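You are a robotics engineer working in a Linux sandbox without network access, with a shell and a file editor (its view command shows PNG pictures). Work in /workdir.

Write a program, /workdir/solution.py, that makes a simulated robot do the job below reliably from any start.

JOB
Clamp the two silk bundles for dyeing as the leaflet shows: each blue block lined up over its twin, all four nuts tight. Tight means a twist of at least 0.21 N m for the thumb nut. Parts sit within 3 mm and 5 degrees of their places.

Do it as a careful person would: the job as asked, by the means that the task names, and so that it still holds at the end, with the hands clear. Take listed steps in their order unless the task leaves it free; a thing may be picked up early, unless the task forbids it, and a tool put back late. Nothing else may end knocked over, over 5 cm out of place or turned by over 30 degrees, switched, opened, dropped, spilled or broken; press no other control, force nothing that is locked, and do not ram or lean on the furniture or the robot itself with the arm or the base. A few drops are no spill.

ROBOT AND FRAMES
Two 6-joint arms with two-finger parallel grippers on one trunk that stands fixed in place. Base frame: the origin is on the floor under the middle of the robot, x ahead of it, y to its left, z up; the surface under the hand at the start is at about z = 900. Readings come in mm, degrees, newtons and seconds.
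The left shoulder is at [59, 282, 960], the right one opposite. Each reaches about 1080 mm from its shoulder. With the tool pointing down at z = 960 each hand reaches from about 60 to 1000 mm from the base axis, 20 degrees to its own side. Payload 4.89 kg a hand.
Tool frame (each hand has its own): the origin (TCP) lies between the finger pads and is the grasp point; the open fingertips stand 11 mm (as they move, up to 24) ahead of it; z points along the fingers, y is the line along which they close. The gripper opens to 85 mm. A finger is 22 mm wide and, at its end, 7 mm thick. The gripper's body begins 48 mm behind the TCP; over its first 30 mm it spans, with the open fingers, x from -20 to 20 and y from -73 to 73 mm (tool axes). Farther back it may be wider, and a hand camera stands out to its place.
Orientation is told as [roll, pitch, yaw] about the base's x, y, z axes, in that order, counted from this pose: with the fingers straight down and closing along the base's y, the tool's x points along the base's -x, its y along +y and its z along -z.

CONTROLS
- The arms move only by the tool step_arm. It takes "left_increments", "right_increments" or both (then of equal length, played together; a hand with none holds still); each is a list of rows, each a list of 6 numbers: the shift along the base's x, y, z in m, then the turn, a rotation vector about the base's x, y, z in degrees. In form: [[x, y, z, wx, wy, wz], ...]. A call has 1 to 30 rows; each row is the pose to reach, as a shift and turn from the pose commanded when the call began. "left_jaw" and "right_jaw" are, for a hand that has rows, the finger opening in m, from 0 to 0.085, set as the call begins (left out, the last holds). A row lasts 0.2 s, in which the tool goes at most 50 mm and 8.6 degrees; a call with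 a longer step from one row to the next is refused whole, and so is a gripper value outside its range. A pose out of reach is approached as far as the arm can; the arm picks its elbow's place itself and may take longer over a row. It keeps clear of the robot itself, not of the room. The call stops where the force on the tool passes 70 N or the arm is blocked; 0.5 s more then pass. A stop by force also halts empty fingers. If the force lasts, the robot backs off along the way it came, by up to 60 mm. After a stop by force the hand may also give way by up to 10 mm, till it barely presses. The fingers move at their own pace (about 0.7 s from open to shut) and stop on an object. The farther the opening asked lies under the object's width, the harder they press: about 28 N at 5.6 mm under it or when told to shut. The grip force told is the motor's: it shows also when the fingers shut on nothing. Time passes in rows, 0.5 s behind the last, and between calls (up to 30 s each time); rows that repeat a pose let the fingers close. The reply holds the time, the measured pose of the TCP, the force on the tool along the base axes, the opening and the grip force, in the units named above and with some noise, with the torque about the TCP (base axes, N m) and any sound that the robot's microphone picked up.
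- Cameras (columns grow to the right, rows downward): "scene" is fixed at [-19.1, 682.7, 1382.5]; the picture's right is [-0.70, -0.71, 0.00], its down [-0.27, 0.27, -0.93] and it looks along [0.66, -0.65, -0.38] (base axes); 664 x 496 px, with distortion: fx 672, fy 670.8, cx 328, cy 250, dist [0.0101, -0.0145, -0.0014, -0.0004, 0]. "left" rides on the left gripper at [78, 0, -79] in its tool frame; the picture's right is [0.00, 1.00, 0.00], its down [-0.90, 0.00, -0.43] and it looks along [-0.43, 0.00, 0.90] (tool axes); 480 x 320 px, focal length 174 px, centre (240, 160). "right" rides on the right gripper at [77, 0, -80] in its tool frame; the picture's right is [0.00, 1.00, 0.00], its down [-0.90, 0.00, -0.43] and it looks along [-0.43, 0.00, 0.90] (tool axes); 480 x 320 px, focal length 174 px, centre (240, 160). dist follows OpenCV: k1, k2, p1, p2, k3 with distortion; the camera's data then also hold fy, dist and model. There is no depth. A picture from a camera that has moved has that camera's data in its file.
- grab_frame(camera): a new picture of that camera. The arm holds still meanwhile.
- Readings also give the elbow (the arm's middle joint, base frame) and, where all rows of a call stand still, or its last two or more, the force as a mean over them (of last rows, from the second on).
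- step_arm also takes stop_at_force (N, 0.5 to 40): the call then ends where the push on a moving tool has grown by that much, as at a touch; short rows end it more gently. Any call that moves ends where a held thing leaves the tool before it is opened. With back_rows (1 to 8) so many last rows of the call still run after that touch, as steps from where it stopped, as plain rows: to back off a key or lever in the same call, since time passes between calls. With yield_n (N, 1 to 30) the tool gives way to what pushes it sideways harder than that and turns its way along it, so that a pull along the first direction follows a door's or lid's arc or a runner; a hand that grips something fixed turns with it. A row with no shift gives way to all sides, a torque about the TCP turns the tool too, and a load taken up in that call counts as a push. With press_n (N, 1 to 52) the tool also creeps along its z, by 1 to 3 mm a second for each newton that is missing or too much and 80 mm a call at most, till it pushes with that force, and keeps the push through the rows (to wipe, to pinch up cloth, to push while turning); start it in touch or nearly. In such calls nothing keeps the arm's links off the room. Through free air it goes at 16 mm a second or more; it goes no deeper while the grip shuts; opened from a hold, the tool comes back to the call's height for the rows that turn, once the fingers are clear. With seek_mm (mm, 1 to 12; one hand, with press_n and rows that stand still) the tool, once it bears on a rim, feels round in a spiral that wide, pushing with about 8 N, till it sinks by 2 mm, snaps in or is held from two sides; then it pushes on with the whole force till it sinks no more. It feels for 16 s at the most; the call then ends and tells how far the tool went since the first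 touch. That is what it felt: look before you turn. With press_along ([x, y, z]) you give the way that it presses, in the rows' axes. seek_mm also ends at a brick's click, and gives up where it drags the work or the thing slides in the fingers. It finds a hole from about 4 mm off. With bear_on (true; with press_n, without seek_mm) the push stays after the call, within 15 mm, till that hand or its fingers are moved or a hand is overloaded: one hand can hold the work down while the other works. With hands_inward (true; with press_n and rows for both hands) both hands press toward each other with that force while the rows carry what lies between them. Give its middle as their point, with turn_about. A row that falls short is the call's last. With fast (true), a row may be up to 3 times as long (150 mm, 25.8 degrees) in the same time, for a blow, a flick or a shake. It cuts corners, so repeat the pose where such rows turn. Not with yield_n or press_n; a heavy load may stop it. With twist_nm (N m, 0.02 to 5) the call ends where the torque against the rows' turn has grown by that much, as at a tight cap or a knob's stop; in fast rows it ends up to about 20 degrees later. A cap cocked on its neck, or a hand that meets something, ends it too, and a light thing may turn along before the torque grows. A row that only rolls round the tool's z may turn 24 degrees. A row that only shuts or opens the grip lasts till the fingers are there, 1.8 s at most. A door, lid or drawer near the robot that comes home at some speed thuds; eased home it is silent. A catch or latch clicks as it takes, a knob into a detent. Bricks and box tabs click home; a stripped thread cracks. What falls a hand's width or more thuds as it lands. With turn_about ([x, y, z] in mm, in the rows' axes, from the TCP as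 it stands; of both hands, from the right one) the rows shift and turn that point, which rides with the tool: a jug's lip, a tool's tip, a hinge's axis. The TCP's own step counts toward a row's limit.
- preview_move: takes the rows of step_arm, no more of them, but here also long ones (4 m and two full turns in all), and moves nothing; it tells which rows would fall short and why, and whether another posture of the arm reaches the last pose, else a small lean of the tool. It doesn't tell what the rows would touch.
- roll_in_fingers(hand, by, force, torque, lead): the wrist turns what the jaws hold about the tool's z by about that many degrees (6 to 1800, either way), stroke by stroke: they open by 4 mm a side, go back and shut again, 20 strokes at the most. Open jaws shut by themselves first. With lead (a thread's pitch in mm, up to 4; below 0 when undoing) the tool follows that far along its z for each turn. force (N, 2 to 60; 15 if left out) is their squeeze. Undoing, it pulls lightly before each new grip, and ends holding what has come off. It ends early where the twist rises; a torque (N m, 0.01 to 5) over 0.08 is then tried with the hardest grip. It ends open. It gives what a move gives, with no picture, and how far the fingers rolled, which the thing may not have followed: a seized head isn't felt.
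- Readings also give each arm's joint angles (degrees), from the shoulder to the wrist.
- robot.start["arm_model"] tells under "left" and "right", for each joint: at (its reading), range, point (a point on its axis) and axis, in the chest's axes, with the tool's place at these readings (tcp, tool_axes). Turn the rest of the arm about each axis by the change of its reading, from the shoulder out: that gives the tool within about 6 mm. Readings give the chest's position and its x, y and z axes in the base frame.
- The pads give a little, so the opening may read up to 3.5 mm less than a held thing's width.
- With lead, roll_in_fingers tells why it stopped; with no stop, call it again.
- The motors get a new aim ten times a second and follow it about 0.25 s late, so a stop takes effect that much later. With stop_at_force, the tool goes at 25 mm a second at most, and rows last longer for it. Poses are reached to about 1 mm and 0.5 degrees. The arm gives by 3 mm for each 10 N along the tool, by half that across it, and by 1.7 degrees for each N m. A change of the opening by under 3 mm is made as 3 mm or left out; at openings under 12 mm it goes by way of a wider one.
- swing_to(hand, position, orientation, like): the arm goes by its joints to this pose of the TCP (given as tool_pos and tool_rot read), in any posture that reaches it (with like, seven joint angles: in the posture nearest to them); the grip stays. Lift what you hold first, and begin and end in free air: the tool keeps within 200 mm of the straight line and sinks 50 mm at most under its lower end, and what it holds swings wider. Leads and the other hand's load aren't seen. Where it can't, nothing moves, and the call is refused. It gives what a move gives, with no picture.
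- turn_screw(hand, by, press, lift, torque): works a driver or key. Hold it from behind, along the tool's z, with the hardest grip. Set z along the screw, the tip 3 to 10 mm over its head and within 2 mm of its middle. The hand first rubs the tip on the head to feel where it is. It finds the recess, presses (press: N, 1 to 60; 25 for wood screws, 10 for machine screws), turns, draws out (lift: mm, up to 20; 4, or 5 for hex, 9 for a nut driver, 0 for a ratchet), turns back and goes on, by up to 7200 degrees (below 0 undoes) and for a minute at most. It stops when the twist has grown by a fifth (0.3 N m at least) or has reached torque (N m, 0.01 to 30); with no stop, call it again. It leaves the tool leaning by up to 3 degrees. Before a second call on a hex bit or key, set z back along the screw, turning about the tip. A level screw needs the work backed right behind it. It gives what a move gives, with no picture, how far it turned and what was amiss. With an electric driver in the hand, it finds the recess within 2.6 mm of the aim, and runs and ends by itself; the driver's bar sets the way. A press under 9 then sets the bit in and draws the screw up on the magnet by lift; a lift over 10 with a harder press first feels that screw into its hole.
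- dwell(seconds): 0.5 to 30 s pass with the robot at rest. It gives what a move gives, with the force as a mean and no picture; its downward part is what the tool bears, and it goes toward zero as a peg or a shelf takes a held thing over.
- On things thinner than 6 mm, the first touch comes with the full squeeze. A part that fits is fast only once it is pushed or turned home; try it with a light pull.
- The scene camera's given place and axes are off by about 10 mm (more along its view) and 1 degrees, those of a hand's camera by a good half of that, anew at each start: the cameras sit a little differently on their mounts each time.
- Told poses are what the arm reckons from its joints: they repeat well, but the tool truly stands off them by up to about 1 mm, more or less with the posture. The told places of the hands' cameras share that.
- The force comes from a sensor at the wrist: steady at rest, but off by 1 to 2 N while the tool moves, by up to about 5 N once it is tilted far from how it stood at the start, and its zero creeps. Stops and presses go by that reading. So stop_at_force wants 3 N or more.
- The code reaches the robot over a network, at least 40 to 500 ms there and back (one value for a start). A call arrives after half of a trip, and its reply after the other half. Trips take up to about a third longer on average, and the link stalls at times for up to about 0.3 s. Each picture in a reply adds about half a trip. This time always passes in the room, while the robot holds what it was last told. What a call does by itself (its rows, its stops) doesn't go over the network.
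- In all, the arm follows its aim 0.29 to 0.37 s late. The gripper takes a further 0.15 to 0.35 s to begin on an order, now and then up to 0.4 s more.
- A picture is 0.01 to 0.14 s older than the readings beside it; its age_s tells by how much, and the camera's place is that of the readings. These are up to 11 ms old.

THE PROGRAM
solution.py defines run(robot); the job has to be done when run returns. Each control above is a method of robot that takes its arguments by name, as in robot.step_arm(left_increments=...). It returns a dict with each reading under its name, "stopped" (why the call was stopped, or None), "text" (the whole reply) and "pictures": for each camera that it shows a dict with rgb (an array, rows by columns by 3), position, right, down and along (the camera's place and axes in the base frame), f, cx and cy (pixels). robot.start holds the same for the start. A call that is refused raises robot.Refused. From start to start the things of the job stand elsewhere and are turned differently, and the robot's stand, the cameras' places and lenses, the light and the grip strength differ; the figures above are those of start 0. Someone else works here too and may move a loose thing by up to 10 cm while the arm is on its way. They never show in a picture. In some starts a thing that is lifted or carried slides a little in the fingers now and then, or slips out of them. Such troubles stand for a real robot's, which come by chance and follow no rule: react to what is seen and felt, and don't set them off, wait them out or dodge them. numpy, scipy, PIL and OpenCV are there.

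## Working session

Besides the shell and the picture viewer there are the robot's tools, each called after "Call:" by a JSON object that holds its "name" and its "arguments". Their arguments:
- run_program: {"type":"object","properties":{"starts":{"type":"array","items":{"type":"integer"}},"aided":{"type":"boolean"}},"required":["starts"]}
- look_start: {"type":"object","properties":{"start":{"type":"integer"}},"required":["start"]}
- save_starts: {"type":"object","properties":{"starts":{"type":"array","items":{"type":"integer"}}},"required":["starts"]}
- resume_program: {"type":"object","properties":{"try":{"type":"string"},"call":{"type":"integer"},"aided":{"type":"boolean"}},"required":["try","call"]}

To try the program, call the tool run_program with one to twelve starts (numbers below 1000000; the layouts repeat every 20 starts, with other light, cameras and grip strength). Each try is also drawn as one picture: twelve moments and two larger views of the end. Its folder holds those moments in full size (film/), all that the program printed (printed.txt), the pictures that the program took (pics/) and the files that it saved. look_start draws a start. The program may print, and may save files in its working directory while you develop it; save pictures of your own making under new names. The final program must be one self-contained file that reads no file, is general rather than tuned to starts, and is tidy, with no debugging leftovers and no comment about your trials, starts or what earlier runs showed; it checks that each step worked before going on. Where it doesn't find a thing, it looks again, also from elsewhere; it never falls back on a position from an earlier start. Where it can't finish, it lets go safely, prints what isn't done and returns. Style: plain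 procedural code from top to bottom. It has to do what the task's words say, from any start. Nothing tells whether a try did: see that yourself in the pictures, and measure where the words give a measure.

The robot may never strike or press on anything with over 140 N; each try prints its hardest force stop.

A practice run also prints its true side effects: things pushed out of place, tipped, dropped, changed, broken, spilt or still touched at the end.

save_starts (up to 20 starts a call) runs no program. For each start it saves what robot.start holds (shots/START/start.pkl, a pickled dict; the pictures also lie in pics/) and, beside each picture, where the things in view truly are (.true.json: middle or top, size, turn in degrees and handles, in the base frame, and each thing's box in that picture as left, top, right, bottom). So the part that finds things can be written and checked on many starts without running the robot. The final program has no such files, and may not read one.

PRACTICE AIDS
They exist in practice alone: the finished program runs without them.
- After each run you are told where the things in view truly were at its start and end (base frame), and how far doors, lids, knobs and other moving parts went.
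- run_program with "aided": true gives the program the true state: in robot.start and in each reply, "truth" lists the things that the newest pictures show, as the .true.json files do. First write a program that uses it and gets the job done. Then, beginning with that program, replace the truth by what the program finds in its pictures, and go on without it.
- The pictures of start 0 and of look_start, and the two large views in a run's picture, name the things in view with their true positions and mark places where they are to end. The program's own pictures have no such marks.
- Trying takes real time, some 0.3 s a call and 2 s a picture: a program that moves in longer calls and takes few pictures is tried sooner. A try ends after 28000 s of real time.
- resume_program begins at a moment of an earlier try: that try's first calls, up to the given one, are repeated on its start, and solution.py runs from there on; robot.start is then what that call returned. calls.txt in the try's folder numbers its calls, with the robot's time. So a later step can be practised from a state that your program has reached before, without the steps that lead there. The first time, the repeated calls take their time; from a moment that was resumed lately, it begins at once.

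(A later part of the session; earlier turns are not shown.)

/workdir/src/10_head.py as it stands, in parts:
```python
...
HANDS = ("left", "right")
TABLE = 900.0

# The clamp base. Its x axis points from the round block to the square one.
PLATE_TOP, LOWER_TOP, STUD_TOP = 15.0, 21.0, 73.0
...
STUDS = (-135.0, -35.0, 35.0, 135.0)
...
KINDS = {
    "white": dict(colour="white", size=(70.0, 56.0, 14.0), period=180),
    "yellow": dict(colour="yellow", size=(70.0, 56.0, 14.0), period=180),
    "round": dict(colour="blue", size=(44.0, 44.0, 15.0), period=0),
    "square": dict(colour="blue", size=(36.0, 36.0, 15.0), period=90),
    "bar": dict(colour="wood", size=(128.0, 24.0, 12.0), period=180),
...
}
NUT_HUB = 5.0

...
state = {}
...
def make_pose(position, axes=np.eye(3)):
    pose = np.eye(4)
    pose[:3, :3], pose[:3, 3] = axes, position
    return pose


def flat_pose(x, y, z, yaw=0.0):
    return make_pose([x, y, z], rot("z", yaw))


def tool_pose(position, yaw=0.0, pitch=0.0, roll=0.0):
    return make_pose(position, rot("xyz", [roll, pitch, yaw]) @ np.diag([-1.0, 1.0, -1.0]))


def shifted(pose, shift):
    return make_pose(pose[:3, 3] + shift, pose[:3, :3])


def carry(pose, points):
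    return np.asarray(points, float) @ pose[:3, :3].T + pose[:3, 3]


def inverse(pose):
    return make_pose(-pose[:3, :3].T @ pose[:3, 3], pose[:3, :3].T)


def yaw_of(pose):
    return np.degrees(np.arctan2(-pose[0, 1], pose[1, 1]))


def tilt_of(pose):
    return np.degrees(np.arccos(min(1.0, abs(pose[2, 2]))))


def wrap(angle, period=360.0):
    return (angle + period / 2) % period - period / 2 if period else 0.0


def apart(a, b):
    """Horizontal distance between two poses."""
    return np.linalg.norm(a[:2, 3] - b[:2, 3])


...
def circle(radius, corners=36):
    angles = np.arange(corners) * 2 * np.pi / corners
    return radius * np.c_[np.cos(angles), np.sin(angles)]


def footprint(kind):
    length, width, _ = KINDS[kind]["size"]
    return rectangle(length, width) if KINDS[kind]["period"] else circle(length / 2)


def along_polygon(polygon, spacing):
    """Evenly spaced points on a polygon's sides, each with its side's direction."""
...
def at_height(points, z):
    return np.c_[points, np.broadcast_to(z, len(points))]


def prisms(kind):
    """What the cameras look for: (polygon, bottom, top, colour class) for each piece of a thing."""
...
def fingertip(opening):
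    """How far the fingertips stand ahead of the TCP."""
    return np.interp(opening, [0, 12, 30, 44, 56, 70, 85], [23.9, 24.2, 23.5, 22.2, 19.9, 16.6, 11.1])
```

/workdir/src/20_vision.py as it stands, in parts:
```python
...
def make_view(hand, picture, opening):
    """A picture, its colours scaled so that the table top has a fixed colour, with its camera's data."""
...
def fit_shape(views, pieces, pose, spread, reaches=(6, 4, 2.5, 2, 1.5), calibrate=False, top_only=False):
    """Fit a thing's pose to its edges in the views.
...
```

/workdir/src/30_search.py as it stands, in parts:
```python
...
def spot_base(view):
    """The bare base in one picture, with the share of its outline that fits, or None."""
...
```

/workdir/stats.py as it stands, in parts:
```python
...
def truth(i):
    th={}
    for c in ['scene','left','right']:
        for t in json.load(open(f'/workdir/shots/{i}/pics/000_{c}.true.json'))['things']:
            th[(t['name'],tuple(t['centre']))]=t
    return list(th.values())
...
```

```bash
cd /workdir; python - <<'E'
import pickle,numpy as np
from stats import truth
for i in range(20):
    s=pickle.load(open(f'/workdir/shots/{i}/start.pkl','rb'))
    T=truth(i)
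    b=[t for t in T if 'base' in t['name']][0]; l=([t for t in T if 'leaf' in t['name']]+[dict(centre=[0,0],yaw=0)])[0]
    print(i,s['left_tool_pos'],s['right_tool_pos'],s['left_tool_rot'][2],s['chest position'],b['centre'][:2],b['yaw'],l['centre'][:2],l['yaw'],len(T))
E
cat solution.py; ls runs/012_start0; tail -30 runs/012_start0/printed.txt | cut -c1-260
```

```text
0 [484.8, 281.6, 1224.3] [519.2, -211.4, 1197.6] -0.1 [-0.0, 0.0, 960.1] [605.0, 70.0] -90.0 [679.0, -450.0] -90.0 12
1 [459.3, 120.2, 1187.8] [487.9, -276.4, 1234.1] -0.1 [0.0, 0.0, 960.0] [655.0, -30.0] -90.0 [701.0, -539.0] -87.0 12
2 [574.7, 269.1, 1158.5] [509.7, -233.2, 1193.1] 0.0 [0.1, -0.1, 960.0] [672.0, -28.0] -85.0 [0, 0] 0 11
3 [451.8, 145.7, 1231.1] [500.2, -251.2, 1232.0] 0.0 [-0.0, -0.1, 960.0] [626.0, -44.0] -79.0 [707.0, -551.0] -92.0 12
4 [455.1, 133.6, 1224.0] [463.1, -316.4, 1164.1] 0.0 [-0.1, -0.1, 960.0] [655.0, -30.0] -90.0 [729.0, -550.0] -90.0 12
5 [378.2, 87.3, 1235.2] [501.7, -332.4, 1183.7] 0.0 [-0.1, 0.0, 960.1] [550.0, -89.0] -89.0 [619.0, -593.0] -92.0 12
6 [485.1, 280.4, 1199.8] [442.1, -171.8, 1238.2] 0.0 [-0.1, -0.1, 960.1] [571.0, 81.0] -89.0 [665.0, -440.0] -90.0 12
7 [471.6, 49.5, 1174.4] [529.6, -439.3, 1176.9] 0.0 [-0.0, 0.0, 959.8] [604.0, -71.0] -90.0 [679.0, -600.0] -90.0 12
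8 [464.1, 100.0, 1214.7] [499.2, -329.1, 1243.6] 0.0 [0.0, 0.1, 960.0] [755.0, -80.0] -90.0 [0, 0] 0 11
9 [525.7, 193.8, 1180.6] [504.4, -244.2, 1228.3] 0.0 [-0.1, 0.2, 960.0] [614.0, -31.0] -89.0 [717.0, -538.0] -93.0 12
10 [449.3, 152.3, 1201.9] [526.2, -384.9, 1214.8] 0.0 [-0.1, -0.1, 960.0] [573.0, -68.0] -86.0 [646.0, -586.0] -89.0 12
11 [531.5, 178.1, 1162.0] [497.0, -259.3, 1219.5] -0.1 [0.1, -0.1, 959.9] [711.0, 18.0] -85.0 [0, 0] 0 11
12 [461.4, 109.2, 1193.6] [496.7, -259.7, 1162.1] 0.0 [-0.0, 0.1, 959.9] [546.0, -39.0] -92.0 [577.0, -587.0] -86.0 12
13 [517.8, 318.8, 1229.9] [537.1, -161.7, 1150.7] -0.1 [0.1, 0.2, 959.8] [655.0, 20.0] -90.0 [692.0, -494.0] -84.0 12
14 [533.1, 173.4, 1185.6] [503.0, -247.1, 1186.3] 0.0 [0.1, 0.1, 959.9] [585.0, 19.0] 87.0 [679.0, -550.0] -90.0 12
15 [504.9, 243.3, 1228.6] [525.1, -195.8, 1153.6] 0.0 [-0.1, 0.1, 960.0] [573.0, 75.0] -90.0 [605.0, -454.0] -87.0 12
16 [458.4, 121.8, 1210.0] [481.4, -286.3, 1224.8] 0.0 [0.1, 0.1, 960.0] [655.0, -30.0] -90.0 [729.0, -550.0] -90.0 12
17 [514.2, 222.8, 1175.4] [522.6, -318.3, 1154.0] 0.0 [0.1, 0.0, 960.0] [629.0, -17.0] -88.0 [692.0, -553.0] -93.0 12
18 [502.8, 248.2, 1218.8] [462.7, -105.9, 1176.5] 0.0 [-0.1, -0.0, 960.0] [655.0, 70.0] -90.0 [687.0, -430.0] -90.0 12
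19 [537.7, 158.4, 1159.4] [518.0, -214.9, 1210.9] 0.0 [-0.2, 0.1, 959.9] [655.0, 20.0] -90.0 [685.0, -488.0] -92.0 12
import numpy as np, cv2, pickle
from scipy.spatial.transform import Rotation as Rot
S={}; CMD={}
def pose(h):
    r=S['r']; return np.array(r[h+'_tool_pos'],float), Rot.from_euler('xyz',r[h+'_tool_rot'],degrees=True)
def init(robot):
    S['r']=robot.start
    for h in('left','right'): CMD[h]=pose(h)
def note(r,h=None,tag=''):
    S['r']=r
    if h:
        print(tag,r['time'],r[h+'_tool_pos'],r[h+'_tool_rot'],'F',r[h+'_wrist_force'],'T',r[h+'_torque'],'w',r[h+'_width'],r[h+'_gripper_force'],'STOP' if r['stopped'] else '')
        for l in r['text'].split('\n'):
            if not l.startswith(('time','left_','right_','chest','left joints','right joints')): print('     |',l)
    return r
def go(robot,h,p,rpy=(0,0,0),jaw=None,step=40,hold=1,**kw):
    p0,R0=CMD[h]; R1=Rot.from_euler('xyz',rpy,degrees=True)
    p=np.array(p,float)
    d=p-p0; w=(R1*R0.inv()).as_rotvec(degrees=True)
    n=int(max(1,np.ceil(np.linalg.norm(d)/step),np.ceil(np.linalg.norm(w)/8)))
    rows=[list(np.r_[d*k/n/1000,w*k/n]) for k in range(1,n+1)]
    rows+= [rows[-1]]*hold
    a={h+'_increments':rows}
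    if jaw is not None: a[h+'_jaw']=jaw/1000
    r=note(robot.step_arm(**a,**kw),h,'go %s %s'%(np.round(p,1),kw or ''))
    CMD[h]=pose(h) if (r['stopped'] or 'press_n' in kw) else (p,R1)
    return r
def snap(robot,h,name):
    r=robot.grab_frame(camera=h)
    pic=r['pictures'][h]
    pickle.dump((pic,{k:v for k,v in S['r'].items() if k!='pictures'},r.get('truth')),open(name+'.pkl','wb'))
    cv2.imwrite(name+'.png',pic['rgb'][:,:,::-1])
    return r
def tip(w): return np.interp(w,[0,12,30,44,56,70,85],[23.9,24.2,23.5,22.2,19.9,16.6,11.1])
def tr(robot,h,name):
    r=snap(robot,h,name)
    print('  TRUE',[(t['name'].split()[-1],[int(c) for c in t['centre']],int(t['yaw']),t['tilt']) for t in r['truth'] if t['centre'][2]>910 and t['centre'][2]<1000])
def yaw_of(h): return CMD[h][1].as_euler('xyz',degrees=True)[2]
def roll(robot,h,by,jaw=None,wait=0,step=23,dz=0,hold=0,**kw):
    n=int(np.ceil(abs(by)/step))
    rows=[[0]*6]*wait+[[0,0,dz*k/n/1000,0,0,by*k/n] for k in range(1,n+1)]
    rows+=[rows[-1]]*hold
    a={h+'_increments':rows}
    if jaw is not None: a[h+'_jaw']=jaw/1000
    r=note(robot.step_arm(**a,**kw),h,'roll %d'%by)
    CMD[h]=(CMD[h][0]+[0,0,dz],Rot.from_euler('z',by,degrees=True)*CMD[h][1])
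    if r['stopped']: CMD[h]=(CMD[h][0],Rot.from_euler('z',pose(h)[1].as_euler('xyz',degrees=True)[2],degrees=True))
    return r
import time
def run(robot):
    print('clock',time.time())
    S['r']=robot.dwell(seconds=0.5)
    for h in('left','right'): CMD[h]=pose(h)
    L='left';R='right'
    go(robot,L,[605.3,204,1030],(0,0,0))
    go(robot,L,[602.6,104,1030],(0,0,90))
    go(robot,L,[602.6,104,990],(0,0,90))
    for t in (0.32,0.45,0.6,0.8,1.1):
        r=note(robot.roll_in_fingers(hand=L,by=90,lead=1.0,torque=t,force=30),L,'roll %s'%t)
        tr(robot,L,'a')
    print(r['right_wrist_force'],r['right_torque'])
    print('clock',time.time())
a.pkl
a.png
calls.txt
film
film.png
pics
printed.txt
solution.py
clock 1798640612.277379
go [ 605.3  204.  1030. ]  436.4 [605.1, 203.5, 1030.2] [-0.1, -0.4, 0.2] F [-0.4, 0.1, 0.1] T [-0.02, -0.07, -0.03] w 41.9 0.1 
go [ 602.6  104.  1030. ]  439.9 [602.2, 103.3, 1030.8] [-0.4, -0.1, 90.2] F [-0.1, 0.2, 0.6] T [-0.02, -0.01, -0.01] w 41.9 0.1 
go [602.6 104.  990. ]  441.2 [602.5, 103.9, 989.9] [-0.4, -0.1, 90.1] F [-0.2, -0.1, 0.8] T [0.02, -0.07, -0.02] w 41.9 0.0 
roll 0.32 454.8 [602.7, 104.7, 990.7] [-0.2, 0.0, 83.2] F [-0.4, -0.1, 0.8] T [0.03, -0.09, 0.01] w 43.2 0.0 STOP
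     | fingers rolled: 0.0
     | strokes: 2
     | stopped: the twist at the wrist rose to the torque asked for
  TRUE [('base', [602, 69, 936], -91, 0), ('bundle', [604, 154, 928], -91, 0), ('block', [605, 154, 942], 179, 0), ('bar', [604, 155, 956], -91, 0), ('nut', [605, 204, 970], 126, 0), ('nut', [602, 104, 970], 16, 0)]
roll 0.45 468.3 [602.6, 105.2, 991.0] [-0.5, 0.1, 81.9] F [-0.7, -0.3, 0.7] T [0.05, -0.11, -0.02] w 41.9 0.0 STOP
     | fingers rolled: 0.0
     | strokes: 2
     | stopped: the twist at the wrist rose to the torque asked for
  TRUE [('base', [602, 69, 936], -91, 0), ('bundle', [604, 154, 928], -91, 0), ('block', [605, 154, 942], 179, 0), ('bar', [604, 155, 956], -91, 0), ('nut', [605, 204, 970], 126, 0), ('nut', [602, 104, 970], 16, 0)]
roll 0.6 478.5 [603.4, 103.8, 991.3] [-0.1, -0.3, -7.9] F [-0.3, -0.1, 0.8] T [0.01, -0.06, -0.02] w 41.9 0.1 
     | fingers rolled: 90.0
     | strokes: 2
  TRUE [('base', [601, 69, 936], -91, 0), ('bundle', [604, 154, 928], -91, 0), ('block', [604, 154, 942], 179, 0), ('bar', [604, 155, 956], -91, 0), ('nut', [604, 204, 970], 126, 0), ('nut', [602, 104, 970], 15, 0)]
roll 0.8 487.7 [602.3, 102.2, 991.3] [0.4, -0.2, -97.9] F [-0.5, -0.3, 0.3] T [0.06, -0.08, 0.0] w 41.9 0.2 
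     | fingers rolled: 90.0
     | strokes: 2
  TRUE [('base', [601, 69, 936], -91, 0), ('bundle', [604, 154, 928], -91, 0), ('block', [604, 154, 942], 179, 0), ('bar', [604, 155, 956], -91, 0), ('nut', [604, 204, 970], 126, 0), ('nut', [602, 104, 970], 15, 0)]
roll 1.1 504.3 [602.7, 103.8, 991.7] [0.3, -0.3, -126.9] F [-0.3, -0.1, 0.5] T [0.03, -0.06, -0.02] w 41.9 0.0 
     | fingers rolled: 90.0
     | strokes: 2
  TRUE [('base', [602, 69, 936], -91, 0), ('bundle', [604, 154, 928], -91, 0), ('block', [605, 154, 942], 179, 0), ('bar', [604, 155, 956], -91, 0), ('nut', [605, 204, 970], 126, 0), ('nut', [602, 104, 970], 14, 0)]
[-3.8, -1.1, 23.9] [-0.02, 0.21, -0.01]
clock 1798640783.870996
```

```bash
cd /workdir; cat > src/40_arm.py <<'E'


# ---------------------------------------------------------------- reach and room

def arm_links(hand, pose):
    """The arm's links for a tool pose, as (end, end, radius), and the wrist's roll; None out of reach."""
    side, along = SIDE[hand], pose[:3, 2]
    shoulder = np.array([60.0, 420.0 * side, 960.0])
    wrist = pose[:3, 3] - 242 * along
    x, y = (wrist - shoulder)[:2]
    if np.hypot(x, y) < 250:
        return None
    azimuth = np.arctan2(y, x) + side * np.arcsin(134 / np.hypot(x, y))
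    forward = np.array([np.cos(azimuth), np.sin(azimuth), 0.0])
    outboard = side * np.cross([0, 0, 1], forward)
    neck = side * np.cross(along, outboard)
    neck /= np.linalg.norm(neck)
    bend = wrist - 100 * neck
    ahead, up = (bend - shoulder) @ forward, bend[2] - shoulder[2]
    span = np.hypot(ahead, up)
    if span > 803:
        return None
    rise = np.arctan2(up, ahead) + np.arccos((425 ** 2 + span ** 2 - 392 ** 2) / (2 * 425 * span))
    elbow = shoulder + 425 * (np.cos(rise) * forward + [0, 0, np.sin(rise)])
    links = [(wrist + 90 * along, wrist - 20 * along, 48), (wrist, bend - 15 * neck, 48),
             (bend - 20 * outboard, bend + 145 * outboard, 52), (bend + 127 * outboard, elbow, 48)]
    return links, np.degrees(np.arctan2(neck @ pose[:3, 1], -neck @ pose[:3, 0]))


def in_reach(hand, pose):
    arm = arm_links(hand, pose)
    return arm is not None and abs(arm[1]) < ROLL_RANGE


def hand_boxes(opening):
    """Boxes (low corner, high corner) in the tool frame that hold the fingers, the body and the camera."""
    half, tip = opening / 2, fingertip(opening)
    finger = [[(-11, half, tip - 16), (11, half + 9, tip)], [(-11, half, tip - 38), (11, half + 14, tip - 16)],
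              [(-20, 0, -50), (20, half + 30, tip - 39)]]
    body = [[(-20, -73, -95), (20, 73, -48)], [(-38, -42, -160), (38, 42, -68)],
            [(55, -20, -102), (100, 20, -58)], [(30, -20, -135), (85, 20, -85)], [(-65, -22, -118), (-30, 22, -72)]]
    return np.concatenate([finger, np.sort(np.multiply(finger, [1, -1, 1]), axis=1), body])


def top_face(polygon, z):
    """Points on and along a level face."""
    low, high = polygon.min(axis=0), polygon.max(axis=0)
    grid = np.mgrid[low[0]:high[0]:6, low[1]:high[1]:6].reshape(2, -1).T
    inside = [cv2.pointPolygonTest(np.float32(polygon), tuple(point), False) > 0 for point in grid]
    return at_height(np.vstack([along_polygon(polygon, 3)[0], polygon, grid[inside]]), z)


def surface(kind):
    """The points by which a thing is known as an obstacle, in its own frame."""
    if kind not in state["surfaces"]:
        if kind == "base":
            studs = [at_height(circle(3, 6) + [stud, 0], z) for stud in STUDS for z in np.arange(STUD_TOP, 15, -6)]
            points = np.vstack([top_face(polygon, top) for polygon, _, top, _ in prisms(kind)] + studs)
        elif kind == "leaflet":
            depth, width = np.mgrid[0:LEAFLET_DEPTH + 1:4, -LEAFLET_WIDTH / 2:LEAFLET_WIDTH / 2 + 1:10].reshape(2, -1)
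            points = np.c_[depth, width, np.interp(depth, [0, LEAFLET_RIDGE, LEAFLET_DEPTH], [0, LEAFLET_HEIGHT, 0])]
        else:
            points = top_face(footprint(kind), KINDS[kind]["size"][2])
        state["surfaces"][kind] = points
    return state["surfaces"][kind]


def obstacles(without=None):
    """Points (x, y, z, margin) on all known things but one."""
    things = [(part["kind"], pose_of(part), 1.5) for part in state["parts"] if part is not without]
    things += [("base", state["base"], 1.5), ("leaflet", state["leaflet"], state["leaflet_margin"])]
    return np.vstack([np.zeros((0, 4))] + [at_height(carry(pose, surface(kind)), margin)
                                           for kind, pose, margin in things if pose is not None])


def box_distance(points, boxes):
    gaps = np.maximum(boxes[:, 0] - points[:, None], points[:, None] - boxes[:, 1])
    return (np.linalg.norm(np.maximum(gaps, 0), axis=2) + np.minimum(gaps.max(axis=2), 0)).min(axis=1)


def room(hand, pose, opening, points, load=None):
    """The least room round the hand, its load (kind, pose in the tool frame) and the arm, up to 20 mm."""
    if not in_reach(hand, pose):
        return -1000.0
    least = 20.0
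    local = carry(inverse(pose), points[:, :3])
    near = (np.abs(local[:, 0]) < 130) & (np.abs(local[:, 1]) < 110) & (local[:, 2] < 80)
    if near.any():
        least = min(least, np.min(box_distance(local[near], hand_boxes(opening)) - points[near, 3]))
        if load:
            box = np.multiply(KINDS[load[0]]["size"], [[[-0.5, -0.5, 0], [0.5, 0.5, 1]]])
            least = min(least, np.min(box_distance(carry(inverse(load[1]), local[near]), box) - points[near, 3]))
    high = points[points[:, 2] > TABLE + 85]
    for a, b, radius in arm_links(hand, pose)[0] if len(high) else []:
        share = np.clip((high[:, :3] - a) @ (b - a) / np.sum((b - a) ** 2), 0, 1)
        least = min(least, np.min(np.linalg.norm(high[:, :3] - a - np.outer(share, b - a), axis=1) - radius - high[:, 3]))
    return least


# ---------------------------------------------------------------- moving

def reading(hand, name):
    return state["reply"][f"{hand}_{name}"]


def measured(hand):
    roll, pitch, yaw = reading(hand, "tool_rot")
    return tool_pose(reading(hand, "tool_pos"), yaw, pitch, roll)


def play(hand, rows, jaw=None, **options):
    """Send rows of (shift in mm, turn in degrees) and keep track of the commanded pose. True if they ran through."""
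    rows, start = np.array(rows, float), state["pose"][hand]
    options[hand + "_increments"] = (rows / [1000, 1000, 1000, 1, 1, 1]).tolist()
    if jaw is not None:
        options[hand + "_jaw"] = jaw / 1000
        state["jaw"][hand] = jaw
    state["reply"] = state["robot"].step_arm(**options)
    turned = Rotation.from_rotvec(rows[-1, 3:], degrees=True).as_matrix() @ start[:3, :3]
    state["pose"][hand] = make_pose(start[:3, 3] + rows[-1, :3], turned)
    if state["reply"]["stopped"] or "press_n" in options:
        state["pose"][hand] = measured(hand)
    return not state["reply"]["stopped"]


def follow(hand, poses, jaw=None, **options):
    """Run the hand through the poses. True if it wasn't stopped."""
    for first in range(0, len(poses), 21):
        start = state["pose"][hand]
        rows = [np.r_[pose[:3, 3] - start[:3, 3], Rotation.from_matrix(pose[:3, :3] @ start[:3, :3].T).as_rotvec(degrees=True)]
                for pose in poses[first:first + 21]]
        if not play(hand, rows, jaw, **options):
            return False
    return True


def coordinates(hand, pose):
    """A tool pose as x, y, z, yaw, pitch, roll, with the yaw counted the way the wrist can turn."""
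    roll, pitch, yaw = Rotation.from_matrix(pose[:3, :3] @ np.diag([-1.0, 1.0, -1.0])).as_euler("xyz", degrees=True)
    heading = np.degrees(np.arctan2(pose[1, 3] - 420 * SIDE[hand], pose[0, 3] - 60)) + 13 * SIDE[hand]
    return np.r_[pose[:3, 3], heading + wrap(yaw - heading), pitch, roll]


def line(hand, start, goal, step=36.0):
    """Poses, a row apart, on the straight way from start to goal."""
    a, b = coordinates(hand, start), coordinates(hand, goal)
    count = int(max(np.linalg.norm(b[:3] - a[:3]) / step, np.linalg.norm(b[3:] - a[3:]) / 7.5)) + 1
    return [tool_pose(c[:3], *c[3:]) for c in np.linspace(a, b, count + 1)[1:]]


def move(hand, goal, jaw=None, step=36.0, **options):
    """Go straight to a pose. True if the hand wasn't stopped."""
    return follow(hand, line(hand, state["pose"][hand], goal, step) + [goal], jaw, **options)


def set_jaw(hand, opening):
    """Open or shut the fingers where the hand stands; gives the opening they come to."""
    play(hand, np.zeros((2, 6)), opening)
    for _ in range(4):
        before = reading(hand, "width")
        if abs(before - opening) < 1.0:
            break
        play(hand, np.zeros((1, 6)))
        if abs(reading(hand, "width") - before) < 0.4:
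            break
    return reading(hand, "width")


def at_level(pose, z):
    return shifted(pose, [0, 0, z - pose[2, 3]])


def travel(hand, goal, jaw=None):
    """Go through free air to a pose, by the first route that has room."""
    start, held = state["pose"][hand], state["held"][hand]
    points = obstacles()
    opening, load = max(state["jaw"][hand], jaw or 0), held and (held["kind"], held["in_hand"])
    level = max(start[2, 3], goal[2, 3])
    inner = np.array([(start[0, 3] + goal[0, 3]) / 2 - 60, 100.0 * SIDE[hand], level])
    routes = [[], [at_level(start, level), at_level(goal, level)],
              [make_pose(goal[:3, 3], start[:3, :3])], [make_pose(start[:3, 3], goal[:3, :3])],
              [make_pose(inner, start[:3, :3]), make_pose(inner, goal[:3, :3])],
              [at_level(start, HIGH), at_level(goal, HIGH)]]
    best, best_room = None, -np.inf
    for route in routes:
        stops = [start] + route + [goal]
        poses = [pose for a, b in zip(stops, stops[1:]) for pose in line(hand, a, b)]
        least = min(room(hand, pose, opening, points, load) for pose in poses)
        if least > best_room:
            best, best_room = poses, least
        if least > min(6.0, room(hand, goal, opening, points, load) - 0.1):
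            break
    if best_room < -4:
        raise RuntimeError(f"the {hand} hand has no free way")
    if not follow(hand, best + [goal], jaw) and not (held and not still_held(hand)):
        raise RuntimeError(f"the {hand} hand was stopped on its way: {state['reply']['stopped']}")
    off = inverse(state["pose"][hand]) @ measured(hand)
    if np.linalg.norm(off[:3, 3]) > 1.0 or Rotation.from_matrix(off[:3, :3]).magnitude() > np.radians(0.7):
        state["pose"][hand] = measured(hand)


def park(hand):
    rest = tool_pose([420, 470 * SIDE[hand], HIGH], 20 * SIDE[hand])
    if apart(state["pose"][hand], rest) > 10:
        travel(hand, rest)


def take_turn(hand):
    """Get the other hand out of this one's way."""
    park(OTHER[hand])


def look(hand):
    picture = state["robot"].grab_frame(camera=hand)["pictures"][hand]
    return make_view(hand, picture, reading(hand, "width"))


def pose_of(part):
    """Where a part is: on the base it rides with the base; None in a hand or when it is lost."""
    return state["base"] @ part["on_base"] if "on_base" in part else part.get("pose")


def still_held(hand):
    return reading(hand, "width") > state["jaw"][hand] + 1.5
E
python - <<'E'
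p='/workdir/src/10_head.py'; s=open(p).read()
s=s.replace('''TABLE = 900.0
''','''SIDE = {"left": 1, "right": -1}
OTHER = {"left": "right", "right": "left"}
TABLE = 900.0
HIGH = 1215.0  # a tool height that clears everything on the table
ROLL_RANGE = 170.0

# The leaflet stands like a tent. Its frame lies in the middle of its front foot, with x to its back.
LEAFLET_WIDTH, LEAFLET_DEPTH, LEAFLET_RIDGE, LEAFLET_HEIGHT = 420.0, 193.0, 134.0, 265.0
''')
open(p,'w').write(s)
E
cat > src/50_survey.py <<'E'


# ---------------------------------------------------------------- survey

def begin(robot):
    """Note how the robot stands; gives the hands' first pictures."""
    state.update(robot=robot, reply=robot.start, parts=[], base=None, leaflet=None, leaflet_margin=25.0,
                 surfaces={}, calibrated=set(), pose={}, jaw={}, held={}, gain={}, mount={}, told_mount={})
    views = []
    for hand in HANDS:
        state["pose"][hand], state["jaw"][hand], state["held"][hand] = measured(hand), 85.0, None
        state["gain"][hand], state["mount"][hand] = np.float32([0.009] * 3), np.eye(4)
        views.append(make_view(hand, robot.start["pictures"][hand], reading(hand, "width")))
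        state["told_mount"][hand] = inverse(measured(hand)) @ views[-1]["told"]
    return views


def look_from(hand, x, y, z, yaw=0.0, pitch=0.0):
    """Take a picture from a place, or from as near to it as the hand can get; gives a list of views."""
    points = obstacles()
    for back in range(0, 200, 20):
        pose = tool_pose([x - back, y, z], yaw, pitch)
        if room(hand, pose, 85, points) > 0:
            travel(hand, pose, None if state["held"][hand] else 85)
            return [look(hand)]
    return []


def find_base(views):
    """Find the bare base, looking from more places until it shows."""
    places = [(hand, x, y * SIDE[hand]) for x, y in ((620, 60), (740, 60), (480, 60), (620, 300)) for hand in HANDS]
    fresh = views
    while True:
        pose, _ = max([(None, 0.0)] + [spot_base(view) for view in fresh], key=lambda found: found[1])
        if pose is not None:
            return flat_pose(pose[0, 3], pose[1, 3], TABLE, yaw_of(pose))
        if not places:
            raise RuntimeError("the clamp base is not to be seen")
        hand, x, y = places.pop(0)
        take_turn(hand)
        fresh = look_from(hand, x, y, HIGH)
        views += fresh


def calibrate(hand):
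    """Fit the camera's seat on the hand, and the base's place, to pictures of the base from several sides."""
    take_turn(hand)
    (x, y), side, views = state["base"][:2, 3], SIDE[hand], []
    for ahead, aside, z, yaw in ((20, 60, 1120, 0), (0, 130, 1090, 90), (0, 130, 1020, 90), (10, 70, 1020, 0),
                                 (0, 60, 1020, -90), (0, 50, 1090, -90), (70, 0, 1060, -15)):
        views += look_from(hand, x + ahead, y + aside * side, z, yaw * side)
    guess, _ = max([spot_base(view) for view in (views[0], views[-1])], key=lambda found: found[1])
    if guess is None:
        return views, False
    pose = flat_pose(guess[0, 3], guess[1, 3], TABLE, yaw_of(guess))
    pose, _, _ = fit_shape(views, prisms("base"), pose, LYING, (14, 12, 10, 8, 6, 4, 2.5, 2), calibrate=True)
    state["calibrated"].add(hand)
    state["base"], support, _ = fit_shape(views, prisms("base"), pose, LYING, (2, 1.5, 1.5), calibrate=True)
    return views, support > 0.7
E
sed -i 's/^NUT_HUB = 5.0/NUT_HUB = 5.0\n\n# How far a thing that lies flat may be off: x, y, z in mm, then about x, y, z in degrees.\nLYING = [10, 10, 0, 0, 0, 8]/' src/10_head.py
cat > hooks.py <<'E'


# ======== development hooks
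import pickle, time
np.set_printoptions(precision=2, suppress=True, linewidth=200)
DEV = dict(n=0, t0=time.time(), verbose=True)
def ps(p): return 'None' if p is None else '(%.1f %.1f %.1f) y%.1f t%.1f' % (*p[:3, 3], yaw_of(p), tilt_of(p))
def log(*a): print('[%4.0f %4.0f]' % (state['reply']['time'], time.time() - DEV['t0']), *a, flush=True)
def look(hand):
    r = state["robot"].grab_frame(camera=hand)
    picture = r["pictures"][hand]
    DEV['truth'] = r.get('truth')
    view = make_view(hand, picture, reading(hand, "width"))
    keep = {k: v for k, v in state.items() if k not in ('robot', 'reply', 'surfaces', 'views')}
    pic = dict(picture); pic['rgb'] = cv2.imencode('.png', picture['rgb'])[1]
    pickle.dump((hand, pic, reading(hand, "width"), r.get('truth'), keep), open('v%03d.pkl' % DEV['n'], 'wb'))
    view['n'] = DEV['n']
    log('look', DEV['n'], hand, ps(measured(hand)), 'w', reading(hand, 'width'))
    DEV['n'] += 1
    return view
E
cat > exp.py <<'E'

def run(robot):
    views = begin(robot)
    pickle.dump(robot.start, open('start.pkl','wb'))
    print('clock', time.time())
    for hand in HANDS:
        move(hand, at_level(state['pose'][hand], HIGH))
    state['base'] = find_base(views)
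    log('base', ps(state['base']))
    x, y = state['base'][:2, 3]
    for hand in HANDS:
        take_turn(hand)
        views += look_from(hand, x + 20, y + 280 * SIDE[hand], HIGH)
        views += look_from(hand, x - 40, y + 120 * SIDE[hand], HIGH)
        v, ok = calibrate(hand)
        M = state['mount'][hand]
        log('calib', hand, ok, ps(state['base']), M[:3, 3], Rotation.from_matrix(M[:3, :3]).as_rotvec(degrees=True))
        views += look_from(hand, x + 40, y + 170 * SIDE[hand], 1110)
    print('clock', time.time())
E
cat src/*.py hooks.py exp.py > solution.py; python - <<'E'
import sys; sys.path.insert(0,'/workdir')
from dev import *
for i in (0,7):
    s=pickle.load(open(f'/workdir/shots/{i}/start.pkl','rb'))
    for h in HANDS:
        ro=s[h+'_tool_rot']; L,r=arm_links(h,tool_pose(s[h+'_tool_pos'],ro[2],ro[1],ro[0])); print(L[-1][1],s[h+'_elbow'],r,s[h+'_joint angles'])
print(arm_links('left',tool_pose([600,200,1000],60))[1],arm_links('right',tool_pose([600,-200,1000],60))[1])
E
```

```text
[   3.11  420.59 1381.17] [2.9, 413.9, 1381.0] -0.49295943155787175 [0.6, -7.7, 0.0, 85.2, 77.6, 90.0, 0.4]
[  57.66 -420.37 1384.99] [57.0, -412.8, 1385.0] 9.031023350963975 [9.0, -0.3, 0.0, 82.3, 82.1, 90.0, 9.0]
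[ 101.09  398.2  1382.45] [98.1, 392.1, 1382.0] -27.949328721413 [28.0, 6.3, 0.0, 78.8, 85.1, 89.9, 28.0]
[  22.28 -407.07 1383.13] [24.9, -400.9, 1382.9] -18.918800662463447 [-18.9, -5.4, 0.0, 90.1, 84.8, 90.0, -18.9]
-68.88057152191514 -51.11942847808484
```

Call:
{"name": "run_program", "arguments": {"starts": [2,8,12,18], "aided": true}}

```text
start 2: the program ran to its end; ended at 91 s after 44 calls; force stops 0; side effects: none; picture: runs/013_start2/film.png
truly, at the start (base frame, mm): dye clamp base middle [672.0, -28.0, 936.0], turned -85.0 degrees; white silk bundle middle [669.0, -266.0, 907.0], turned 46.0 degrees; round resist block middle [794.0, -186.0, 907.0], turned -171.0 degrees; clamp bar middle [854.0, 40.0, 906.0], turned -88.0 degrees; yellow silk bundle middle [695.0, 238.0, 907.0], turned 86.0 degrees; square resist block middle [838.0, 213.0, 907.0], turned 149.0 degrees; clamp bar middle [851.0, -122.0, 906.0], turned -94.0 degrees; thumb nut middle [763.0, 195.0, 908.0], turned 21.0 degrees; thumb nut middle [794.0, 82.0, 908.0], turned -100.0 degrees; thumb nut middle [776.0, -64.0, 908.0], turned -119.0 degrees; thumb nut middle [812.0, -274.0, 908.0], turned -98.0 degrees
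truly, at the end (base frame, mm): dye clamp base middle [672.0, -28.0, 936.0], turned -85.0 degrees; white silk bundle middle [669.0, -266.0, 907.0], turned 46.0 degrees; round resist block middle [794.0, -186.0, 907.0], turned -171.0 degrees; clamp bar middle [854.0, 40.0, 906.0], turned -88.0 degrees; yellow silk bundle middle [695.0, 238.0, 907.0], turned 86.0 degrees; square resist block middle [838.0, 213.0, 907.0], turned 149.0 degrees; clamp bar middle [851.0, -122.0, 906.0], turned -94.0 degrees; thumb nut middle [763.0, 195.0, 908.0], turned 21.0 degrees; thumb nut middle [794.0, 82.0, 908.0], turned -100.0 degrees; thumb nut middle [776.0, -64.0, 908.0], turned -119.0 degrees; thumb nut middle [812.0, -274.0, 908.0], turned -98.0 degrees; dyeing leaflet middle [752.0, -558.0, 1033.0], turned -88.0 degrees
clock 1798641555.6893766
[   3    7] base (671.4 -29.6 900.0) y-84.5 t0.0
[  11   16] look 0 left (691.7 250.6 1215.0) y-0.1 t0.0 w 85.2
[  14   18] look 1 left (631.7 90.7 1215.2) y-0.0 t0.0 w 85.2
[  17   21] look 2 left (691.5 30.7 1119.5) y-0.1 t0.0 w 85.2
[  22   25] look 3 left (671.0 100.8 1089.8) y89.9 t0.2 w 85.2
[  24   27] look 4 left (671.5 100.6 1020.3) y89.9 t0.2 w 85.2
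[  29   31] look 5 left (681.3 40.7 1019.8) y-0.1 t0.1 w 85.2
[  34   34] look 6 left (671.4 30.6 1020.4) y-90.1 t0.1 w 85.2
[  36   36] look 7 left (671.5 21.0 1090.3) y-90.1 t0.1 w 85.2
[  40   40] look 8 left (741.3 -29.7 1060.0) y-15.3 t0.2 w 85.2
[  40   43] calib left True (672.5 -28.3 900.0) y-84.7 t0.0 [-3.27 -6.44 -1.05] [0.28 0.77 0.59]
[  46   47] look 9 left (711.1 140.7 1110.0) y-0.1 t0.2 w 85.2
[  54   54] look 10 right (691.3 -309.5 1214.6) y-0.0 t0.1 w 85.2
[  57   56] look 11 right (631.3 -149.4 1215.4) y-0.0 t0.1 w 85.2
[  60   59] look 12 right (692.6 -87.9 1120.1) y-0.0 t0.0 w 85.2
[  65   63] look 13 right (673.0 -158.8 1090.3) y-90.0 t0.2 w 85.2
[  68   65] look 14 right (672.3 -158.3 1020.0) y-89.9 t0.2 w 85.2
[  72   69] look 15 right (682.7 -98.6 1020.0) y-0.2 t0.1 w 85.2
[  77   72] look 16 right (673.1 -88.0 1020.4) y90.0 t0.1 w 85.2
[  79   74] look 17 right (672.4 -78.0 1090.3) y89.9 t0.1 w 85.2
[  83   78] look 18 right (742.6 -27.8 1060.0) y15.0 t0.2 w 85.2
[  83   81] calib right True (672.5 -28.5 900.0) y-84.5 t0.0 [ 0.6   2.56 -8.18] [-0.06 -0.12  0.14]
[  90   86] look 19 right (711.7 -199.3 1110.1) y-0.1 t0.2 w 85.2
clock 1798641641.431373

start 8: the program ran to its end; ended at 74 s after 44 calls; force stops 0; side effects: none; picture: runs/013_start8/film.png
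truly, at the start (base frame, mm): dye clamp base middle [755.0, -80.0, 936.0], turned -90.0 degrees; white silk bundle middle [681.0, -361.0, 907.0], turned -2.0 degrees; round resist block middle [744.0, -281.0, 907.0], turned 83.0 degrees; clamp bar middle [719.0, 201.0, 906.0], turned 15.0 degrees; yellow silk bundle middle [845.0, 218.0, 907.0], turned 50.0 degrees; square resist block middle [863.0, 3.0, 907.0], turned -16.0 degrees; clamp bar middle [897.0, -143.0, 906.0], turned -94.0 degrees; thumb nut middle [671.0, -54.0, 908.0], turned -176.0 degrees; thumb nut middle [869.0, -263.0, 908.0], turned 10.0 degrees; thumb nut middle [831.0, -350.0, 908.0], turned 95.0 degrees; thumb nut middle [843.0, -139.0, 908.0], turned -69.0 degrees
truly, at the end (base frame, mm): dye clamp base middle [755.0, -80.0, 936.0], turned -90.0 degrees; white silk bundle middle [681.0, -361.0, 907.0], turned -2.0 degrees; round resist block middle [744.0, -281.0, 907.0], turned 83.0 degrees; clamp bar middle [719.0, 201.0, 906.0], turned 15.0 degrees; yellow silk bundle middle [845.0, 218.0, 907.0], turned 50.0 degrees; square resist block middle [863.0, 3.0, 907.0], turned -16.0 degrees; clamp bar middle [897.0, -143.0, 906.0], turned -94.0 degrees; thumb nut middle [671.0, -54.0, 908.0], turned -176.0 degrees; thumb nut middle [869.0, -263.0, 908.0], turned 10.0 degrees; thumb nut middle [831.0, -350.0, 908.0], turned 95.0 degrees; thumb nut middle [843.0, -139.0, 908.0], turned -69.0 degrees; dyeing leaflet middle [829.0, -600.0, 1033.0], turned -90.0 degrees
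clock 1798641555.7500632
[   2    7] base (755.8 -84.7 900.0) y-90.4 t0.0
[  10   13] look 0 left (755.9 195.5 1215.0) y-0.0 t0.0 w 85.2
[  13   16] look 1 left (675.8 35.2 1214.8) y-0.0 t0.1 w 85.2
[  15   18] look 2 left (715.6 -24.6 1120.4) y-0.0 t0.0 w 85.2
[  18   21] look 3 left (756.1 45.3 1090.1) y90.1 t0.1 w 85.2
[  20   23] look 4 left (755.9 45.6 1020.1) y90.1 t0.1 w 85.2
[  24   26] look 5 left (766.1 -14.3 1019.9) y0.0 t0.3 w 85.2
[  27   29] look 6 left (755.6 -24.6 1019.7) y-90.0 t0.1 w 85.2
[  29   31] look 7 left (735.4 -34.6 1090.0) y-90.0 t0.1 w 85.2
[  32   34] look 8 left (725.9 -84.5 1060.1) y-14.9 t0.1 w 85.2
[  32   37] calib left True (755.7 -79.3 900.0) y-89.7 t0.0 [5.29 3.18 2.44] [0.34 0.12 0.18]
[  38   42] look 9 left (795.5 85.2 1110.1) y-0.2 t0.3 w 85.2
[  46   48] look 10 right (775.8 -364.3 1214.5) y-0.3 t0.2 w 85.2
[  48   50] look 11 right (716.1 -204.4 1215.0) y0.1 t0.1 w 85.2
[  50   52] look 12 right (775.4 -139.1 1119.8) y0.1 t0.1 w 85.2
[  54   55] look 13 right (755.8 -209.7 1090.1) y-90.2 t0.1 w 85.2
[  55   56] look 14 right (756.1 -209.3 1019.9) y-90.2 t0.1 w 85.2
[  59   60] look 15 right (766.0 -149.2 1020.0) y0.0 t0.2 w 85.2
[  63   63] look 16 right (755.9 -139.8 1019.7) y90.0 t0.1 w 85.2
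[  64   65] look 17 right (755.3 -128.9 1089.6) y89.9 t0.1 w 85.2
[  68   68] look 18 right (806.1 -79.1 1060.0) y15.1 t0.1 w 85.2
[  68   71] calib right True (755.3 -81.4 900.0) y-90.1 t0.0 [-1.   -2.13  3.27] [-0.09 -0.38 -0.24]
[  73   75] look 19 right (795.7 -254.3 1109.5) y-0.1 t0.1 w 85.2
clock 1798641630.3566053

start 12: the program ran to its end; ended at 72 s after 44 calls; force stops 0; side effects: none; picture: runs/013_start12/film.png
truly, at the start (base frame, mm): dye clamp base middle [546.0, -39.0, 936.0], turned -92.0 degrees; white silk bundle middle [518.0, -264.0, 907.0], turned -7.0 degrees; round resist block middle [687.0, -289.0, 907.0], turned 63.0 degrees; clamp bar middle [705.0, 5.0, 906.0], turned -87.0 degrees; yellow silk bundle middle [521.0, 260.0, 907.0], turned -177.0 degrees; square resist block middle [641.0, 206.0, 907.0], turned 25.0 degrees; clamp bar middle [705.0, -165.0, 906.0], turned -93.0 degrees; thumb nut middle [646.0, 18.0, 908.0], turned -96.0 degrees; thumb nut middle [648.0, -40.0, 908.0], turned -88.0 degrees; thumb nut middle [564.0, 161.0, 908.0], turned 148.0 degrees; thumb nut middle [644.0, -152.0, 908.0], turned -83.0 degrees; dyeing leaflet middle [577.0, -587.0, 1033.0], turned -86.0 degrees
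truly, at the end (base frame, mm): dye clamp base middle [546.0, -39.0, 936.0], turned -92.0 degrees; white silk bundle middle [518.0, -264.0, 907.0], turned -7.0 degrees; round resist block middle [687.0, -289.0, 907.0], turned 63.0 degrees; clamp bar middle [705.0, 5.0, 906.0], turned -87.0 degrees; yellow silk bundle middle [521.0, 260.0, 907.0], turned -177.0 degrees; square resist block middle [641.0, 206.0, 907.0], turned 25.0 degrees; clamp bar middle [705.0, -165.0, 906.0], turned -93.0 degrees; thumb nut middle [646.0, 18.0, 908.0], turned -96.0 degrees; thumb nut middle [648.0, -40.0, 908.0], turned -88.0 degrees; thumb nut middle [564.0, 161.0, 908.0], turned 148.0 degrees; thumb nut middle [644.0, -152.0, 908.0], turned -83.0 degrees; orange city block middle [527.0, 665.0, 912.0], turned -10.0 degrees; dyeing leaflet middle [577.0, -587.0, 1033.0], turned -86.0 degrees; grey city block middle [623.0, 666.0, 912.0], turned 82.0 degrees
clock 1798641554.3081858
[   3    5] base (552.3 -41.5 900.0) y-92.5 t0.0
[  10   11] look 0 left (572.5 238.4 1214.9) y-0.0 t0.0 w 85.3
[  12   13] look 1 left (512.1 78.8 1215.0) y-0.0 t0.1 w 85.3
[  14   15] look 2 left (572.8 18.2 1119.6) y-0.0 t0.0 w 85.3
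[  18   20] look 3 left (553.0 88.9 1090.4) y90.1 t0.2 w 85.3
[  20   22] look 4 left (552.4 89.0 1020.5) y90.0 t0.2 w 85.3
[  24   25] look 5 left (562.8 28.3 1019.6) y0.1 t0.2 w 85.3
[  27   28] look 6 left (552.4 17.9 1020.3) y-90.0 t0.2 w 85.3
[  29   30] look 7 left (552.3 8.6 1090.4) y-90.0 t0.2 w 85.3
[  32   32] look 8 left (622.7 -41.6 1060.1) y-15.0 t0.2 w 85.3
[  32   35] calib left True (546.2 -39.5 900.0) y-92.1 t0.0 [ 0.34 -0.52 -9.6 ] [0.1  0.36 0.65]
[  38   40] look 9 left (592.7 128.5 1110.3) y-0.0 t0.1 w 85.3
[  44   45] look 10 right (572.4 -321.5 1214.9) y-0.1 t0.3 w 85.3
[  46   47] look 11 right (511.9 -161.3 1215.0) y-0.1 t0.1 w 85.3
[  48   48] look 12 right (566.1 -99.2 1119.8) y-0.1 t0.1 w 85.3
[  52   52] look 13 right (546.3 -170.0 1089.7) y-90.0 t0.3 w 85.3
[  53   53] look 14 right (545.9 -169.1 1019.8) y-89.9 t0.2 w 85.3
[  57   56] look 15 right (556.1 -109.8 1020.0) y0.1 t0.1 w 85.3
[  61   59] look 16 right (546.8 -99.5 1019.8) y89.9 t0.1 w 85.3
[  62   61] look 17 right (546.8 -89.7 1090.2) y89.8 t0.1 w 85.3
[  66   64] look 18 right (616.0 -39.3 1059.7) y15.1 t0.1 w 85.3
[  66   67] calib right True (546.2 -39.0 900.0) y-92.0 t0.0 [ 2.82  1.14 -1.92] [ 0.3   0.37 -0.6 ]
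[  72   71] look 19 right (592.6 -211.9 1110.0) y0.1 t0.3 w 85.3
clock 1798641625.2766914

start 18: the program ran to its end; ended at 84 s after 44 calls; force stops 0; side effects: none; picture: runs/013_start18/film.png
truly, at the start (base frame, mm): dye clamp base middle [655.0, 70.0, 936.0], turned -90.0 degrees; white silk bundle middle [645.0, -161.0, 907.0], turned 27.0 degrees; round resist block middle [795.0, -173.0, 907.0], turned -78.0 degrees; clamp bar middle [794.0, 176.0, 906.0], turned -83.0 degrees; yellow silk bundle middle [702.0, 294.0, 907.0], turned 23.0 degrees; square resist block middle [696.0, 451.0, 907.0], turned 99.0 degrees; clamp bar middle [751.0, -38.0, 906.0], turned 87.0 degrees; thumb nut middle [564.0, 236.0, 908.0], turned 33.0 degrees; thumb nut middle [740.0, 219.0, 908.0], turned 104.0 degrees; thumb nut middle [568.0, -62.0, 908.0], turned -54.0 degrees; thumb nut middle [552.0, 139.0, 908.0], turned 117.0 degrees; dyeing leaflet middle [687.0, -430.0, 1033.0], turned -90.0 degrees
truly, at the end (base frame, mm): dye clamp base middle [655.0, 70.0, 936.0], turned -90.0 degrees; white silk bundle middle [645.0, -161.0, 907.0], turned 27.0 degrees; round resist block middle [795.0, -173.0, 907.0], turned -78.0 degrees; clamp bar middle [794.0, 176.0, 906.0], turned -83.0 degrees; yellow silk bundle middle [702.0, 294.0, 907.0], turned 23.0 degrees; square resist block middle [696.0, 451.0, 907.0], turned 99.0 degrees; clamp bar middle [751.0, -38.0, 906.0], turned 87.0 degrees; thumb nut middle [564.0, 236.0, 908.0], turned 33.0 degrees; thumb nut middle [740.0, 219.0, 908.0], turned 104.0 degrees; thumb nut middle [568.0, -62.0, 908.0], turned -54.0 degrees; thumb nut middle [552.0, 139.0, 908.0], turned 117.0 degrees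; dyeing leaflet middle [687.0, -430.0, 1033.0], turned -90.0 degrees
clock 1798641556.0522153
[   3    7] base (650.6 67.1 900.0) y-89.8 t0.0
[  12   16] look 0 left (670.9 347.3 1214.3) y-0.0 t0.1 w 85.1
[  14   18] look 1 left (610.9 186.8 1215.1) y-0.0 t0.1 w 85.1
[  17   21] look 2 left (670.0 126.9 1119.4) y-0.0 t0.1 w 85.1
[  21   24] look 3 left (650.2 196.7 1090.1) y90.2 t0.3 w 85.1
[  23   26] look 4 left (650.3 196.7 1019.4) y90.1 t0.3 w 85.1
[  28   29] look 5 left (660.8 137.2 1019.9) y0.2 t0.1 w 85.1
[  32   33] look 6 left (650.7 126.7 1019.6) y-90.2 t0.1 w 85.1
[  34   35] look 7 left (650.5 116.9 1090.1) y-90.1 t0.1 w 85.1
[  38   38] look 8 left (720.6 66.8 1059.6) y-14.8 t0.2 w 85.1
[  38   41] calib left True (655.7 70.1 900.0) y-90.0 t0.0 [1.53 2.91 2.3 ] [-0.27  0.24  0.36]
[  43   45] look 9 left (690.2 237.0 1109.8) y-0.1 t0.2 w 85.1
[  52   52] look 10 right (670.2 -212.4 1214.7) y-0.0 t0.2 w 85.1
[  54   54] look 11 right (610.2 -52.5 1214.7) y-0.0 t0.2 w 85.1
[  57   56] look 12 right (676.0 10.4 1119.5) y-0.0 t0.1 w 85.1
[  61   60] look 13 right (656.0 -60.1 1090.0) y-90.1 t0.2 w 85.1
[  63   62] look 14 right (656.2 -59.9 1019.7) y-90.0 t0.1 w 85.1
[  67   65] look 15 right (665.9 0.4 1019.7) y-0.2 t0.2 w 85.1
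[  72   69] look 16 right (655.7 10.0 1020.0) y89.9 t0.1 w 85.1
[  74   71] look 17 right (655.9 19.9 1090.2) y89.8 t0.2 w 85.1
[  78   74] look 18 right (725.9 70.5 1059.5) y15.0 t0.2 w 85.1
[  78   77] calib right True (655.7 69.8 900.0) y-90.1 t0.0 [0.77 1.21 2.61] [ 0.93 -0.03 -0.14]
[  83   81] look 19 right (690.4 -103.4 1109.8) y-0.1 t0.3 w 85.1
clock 1798641637.2564108
```

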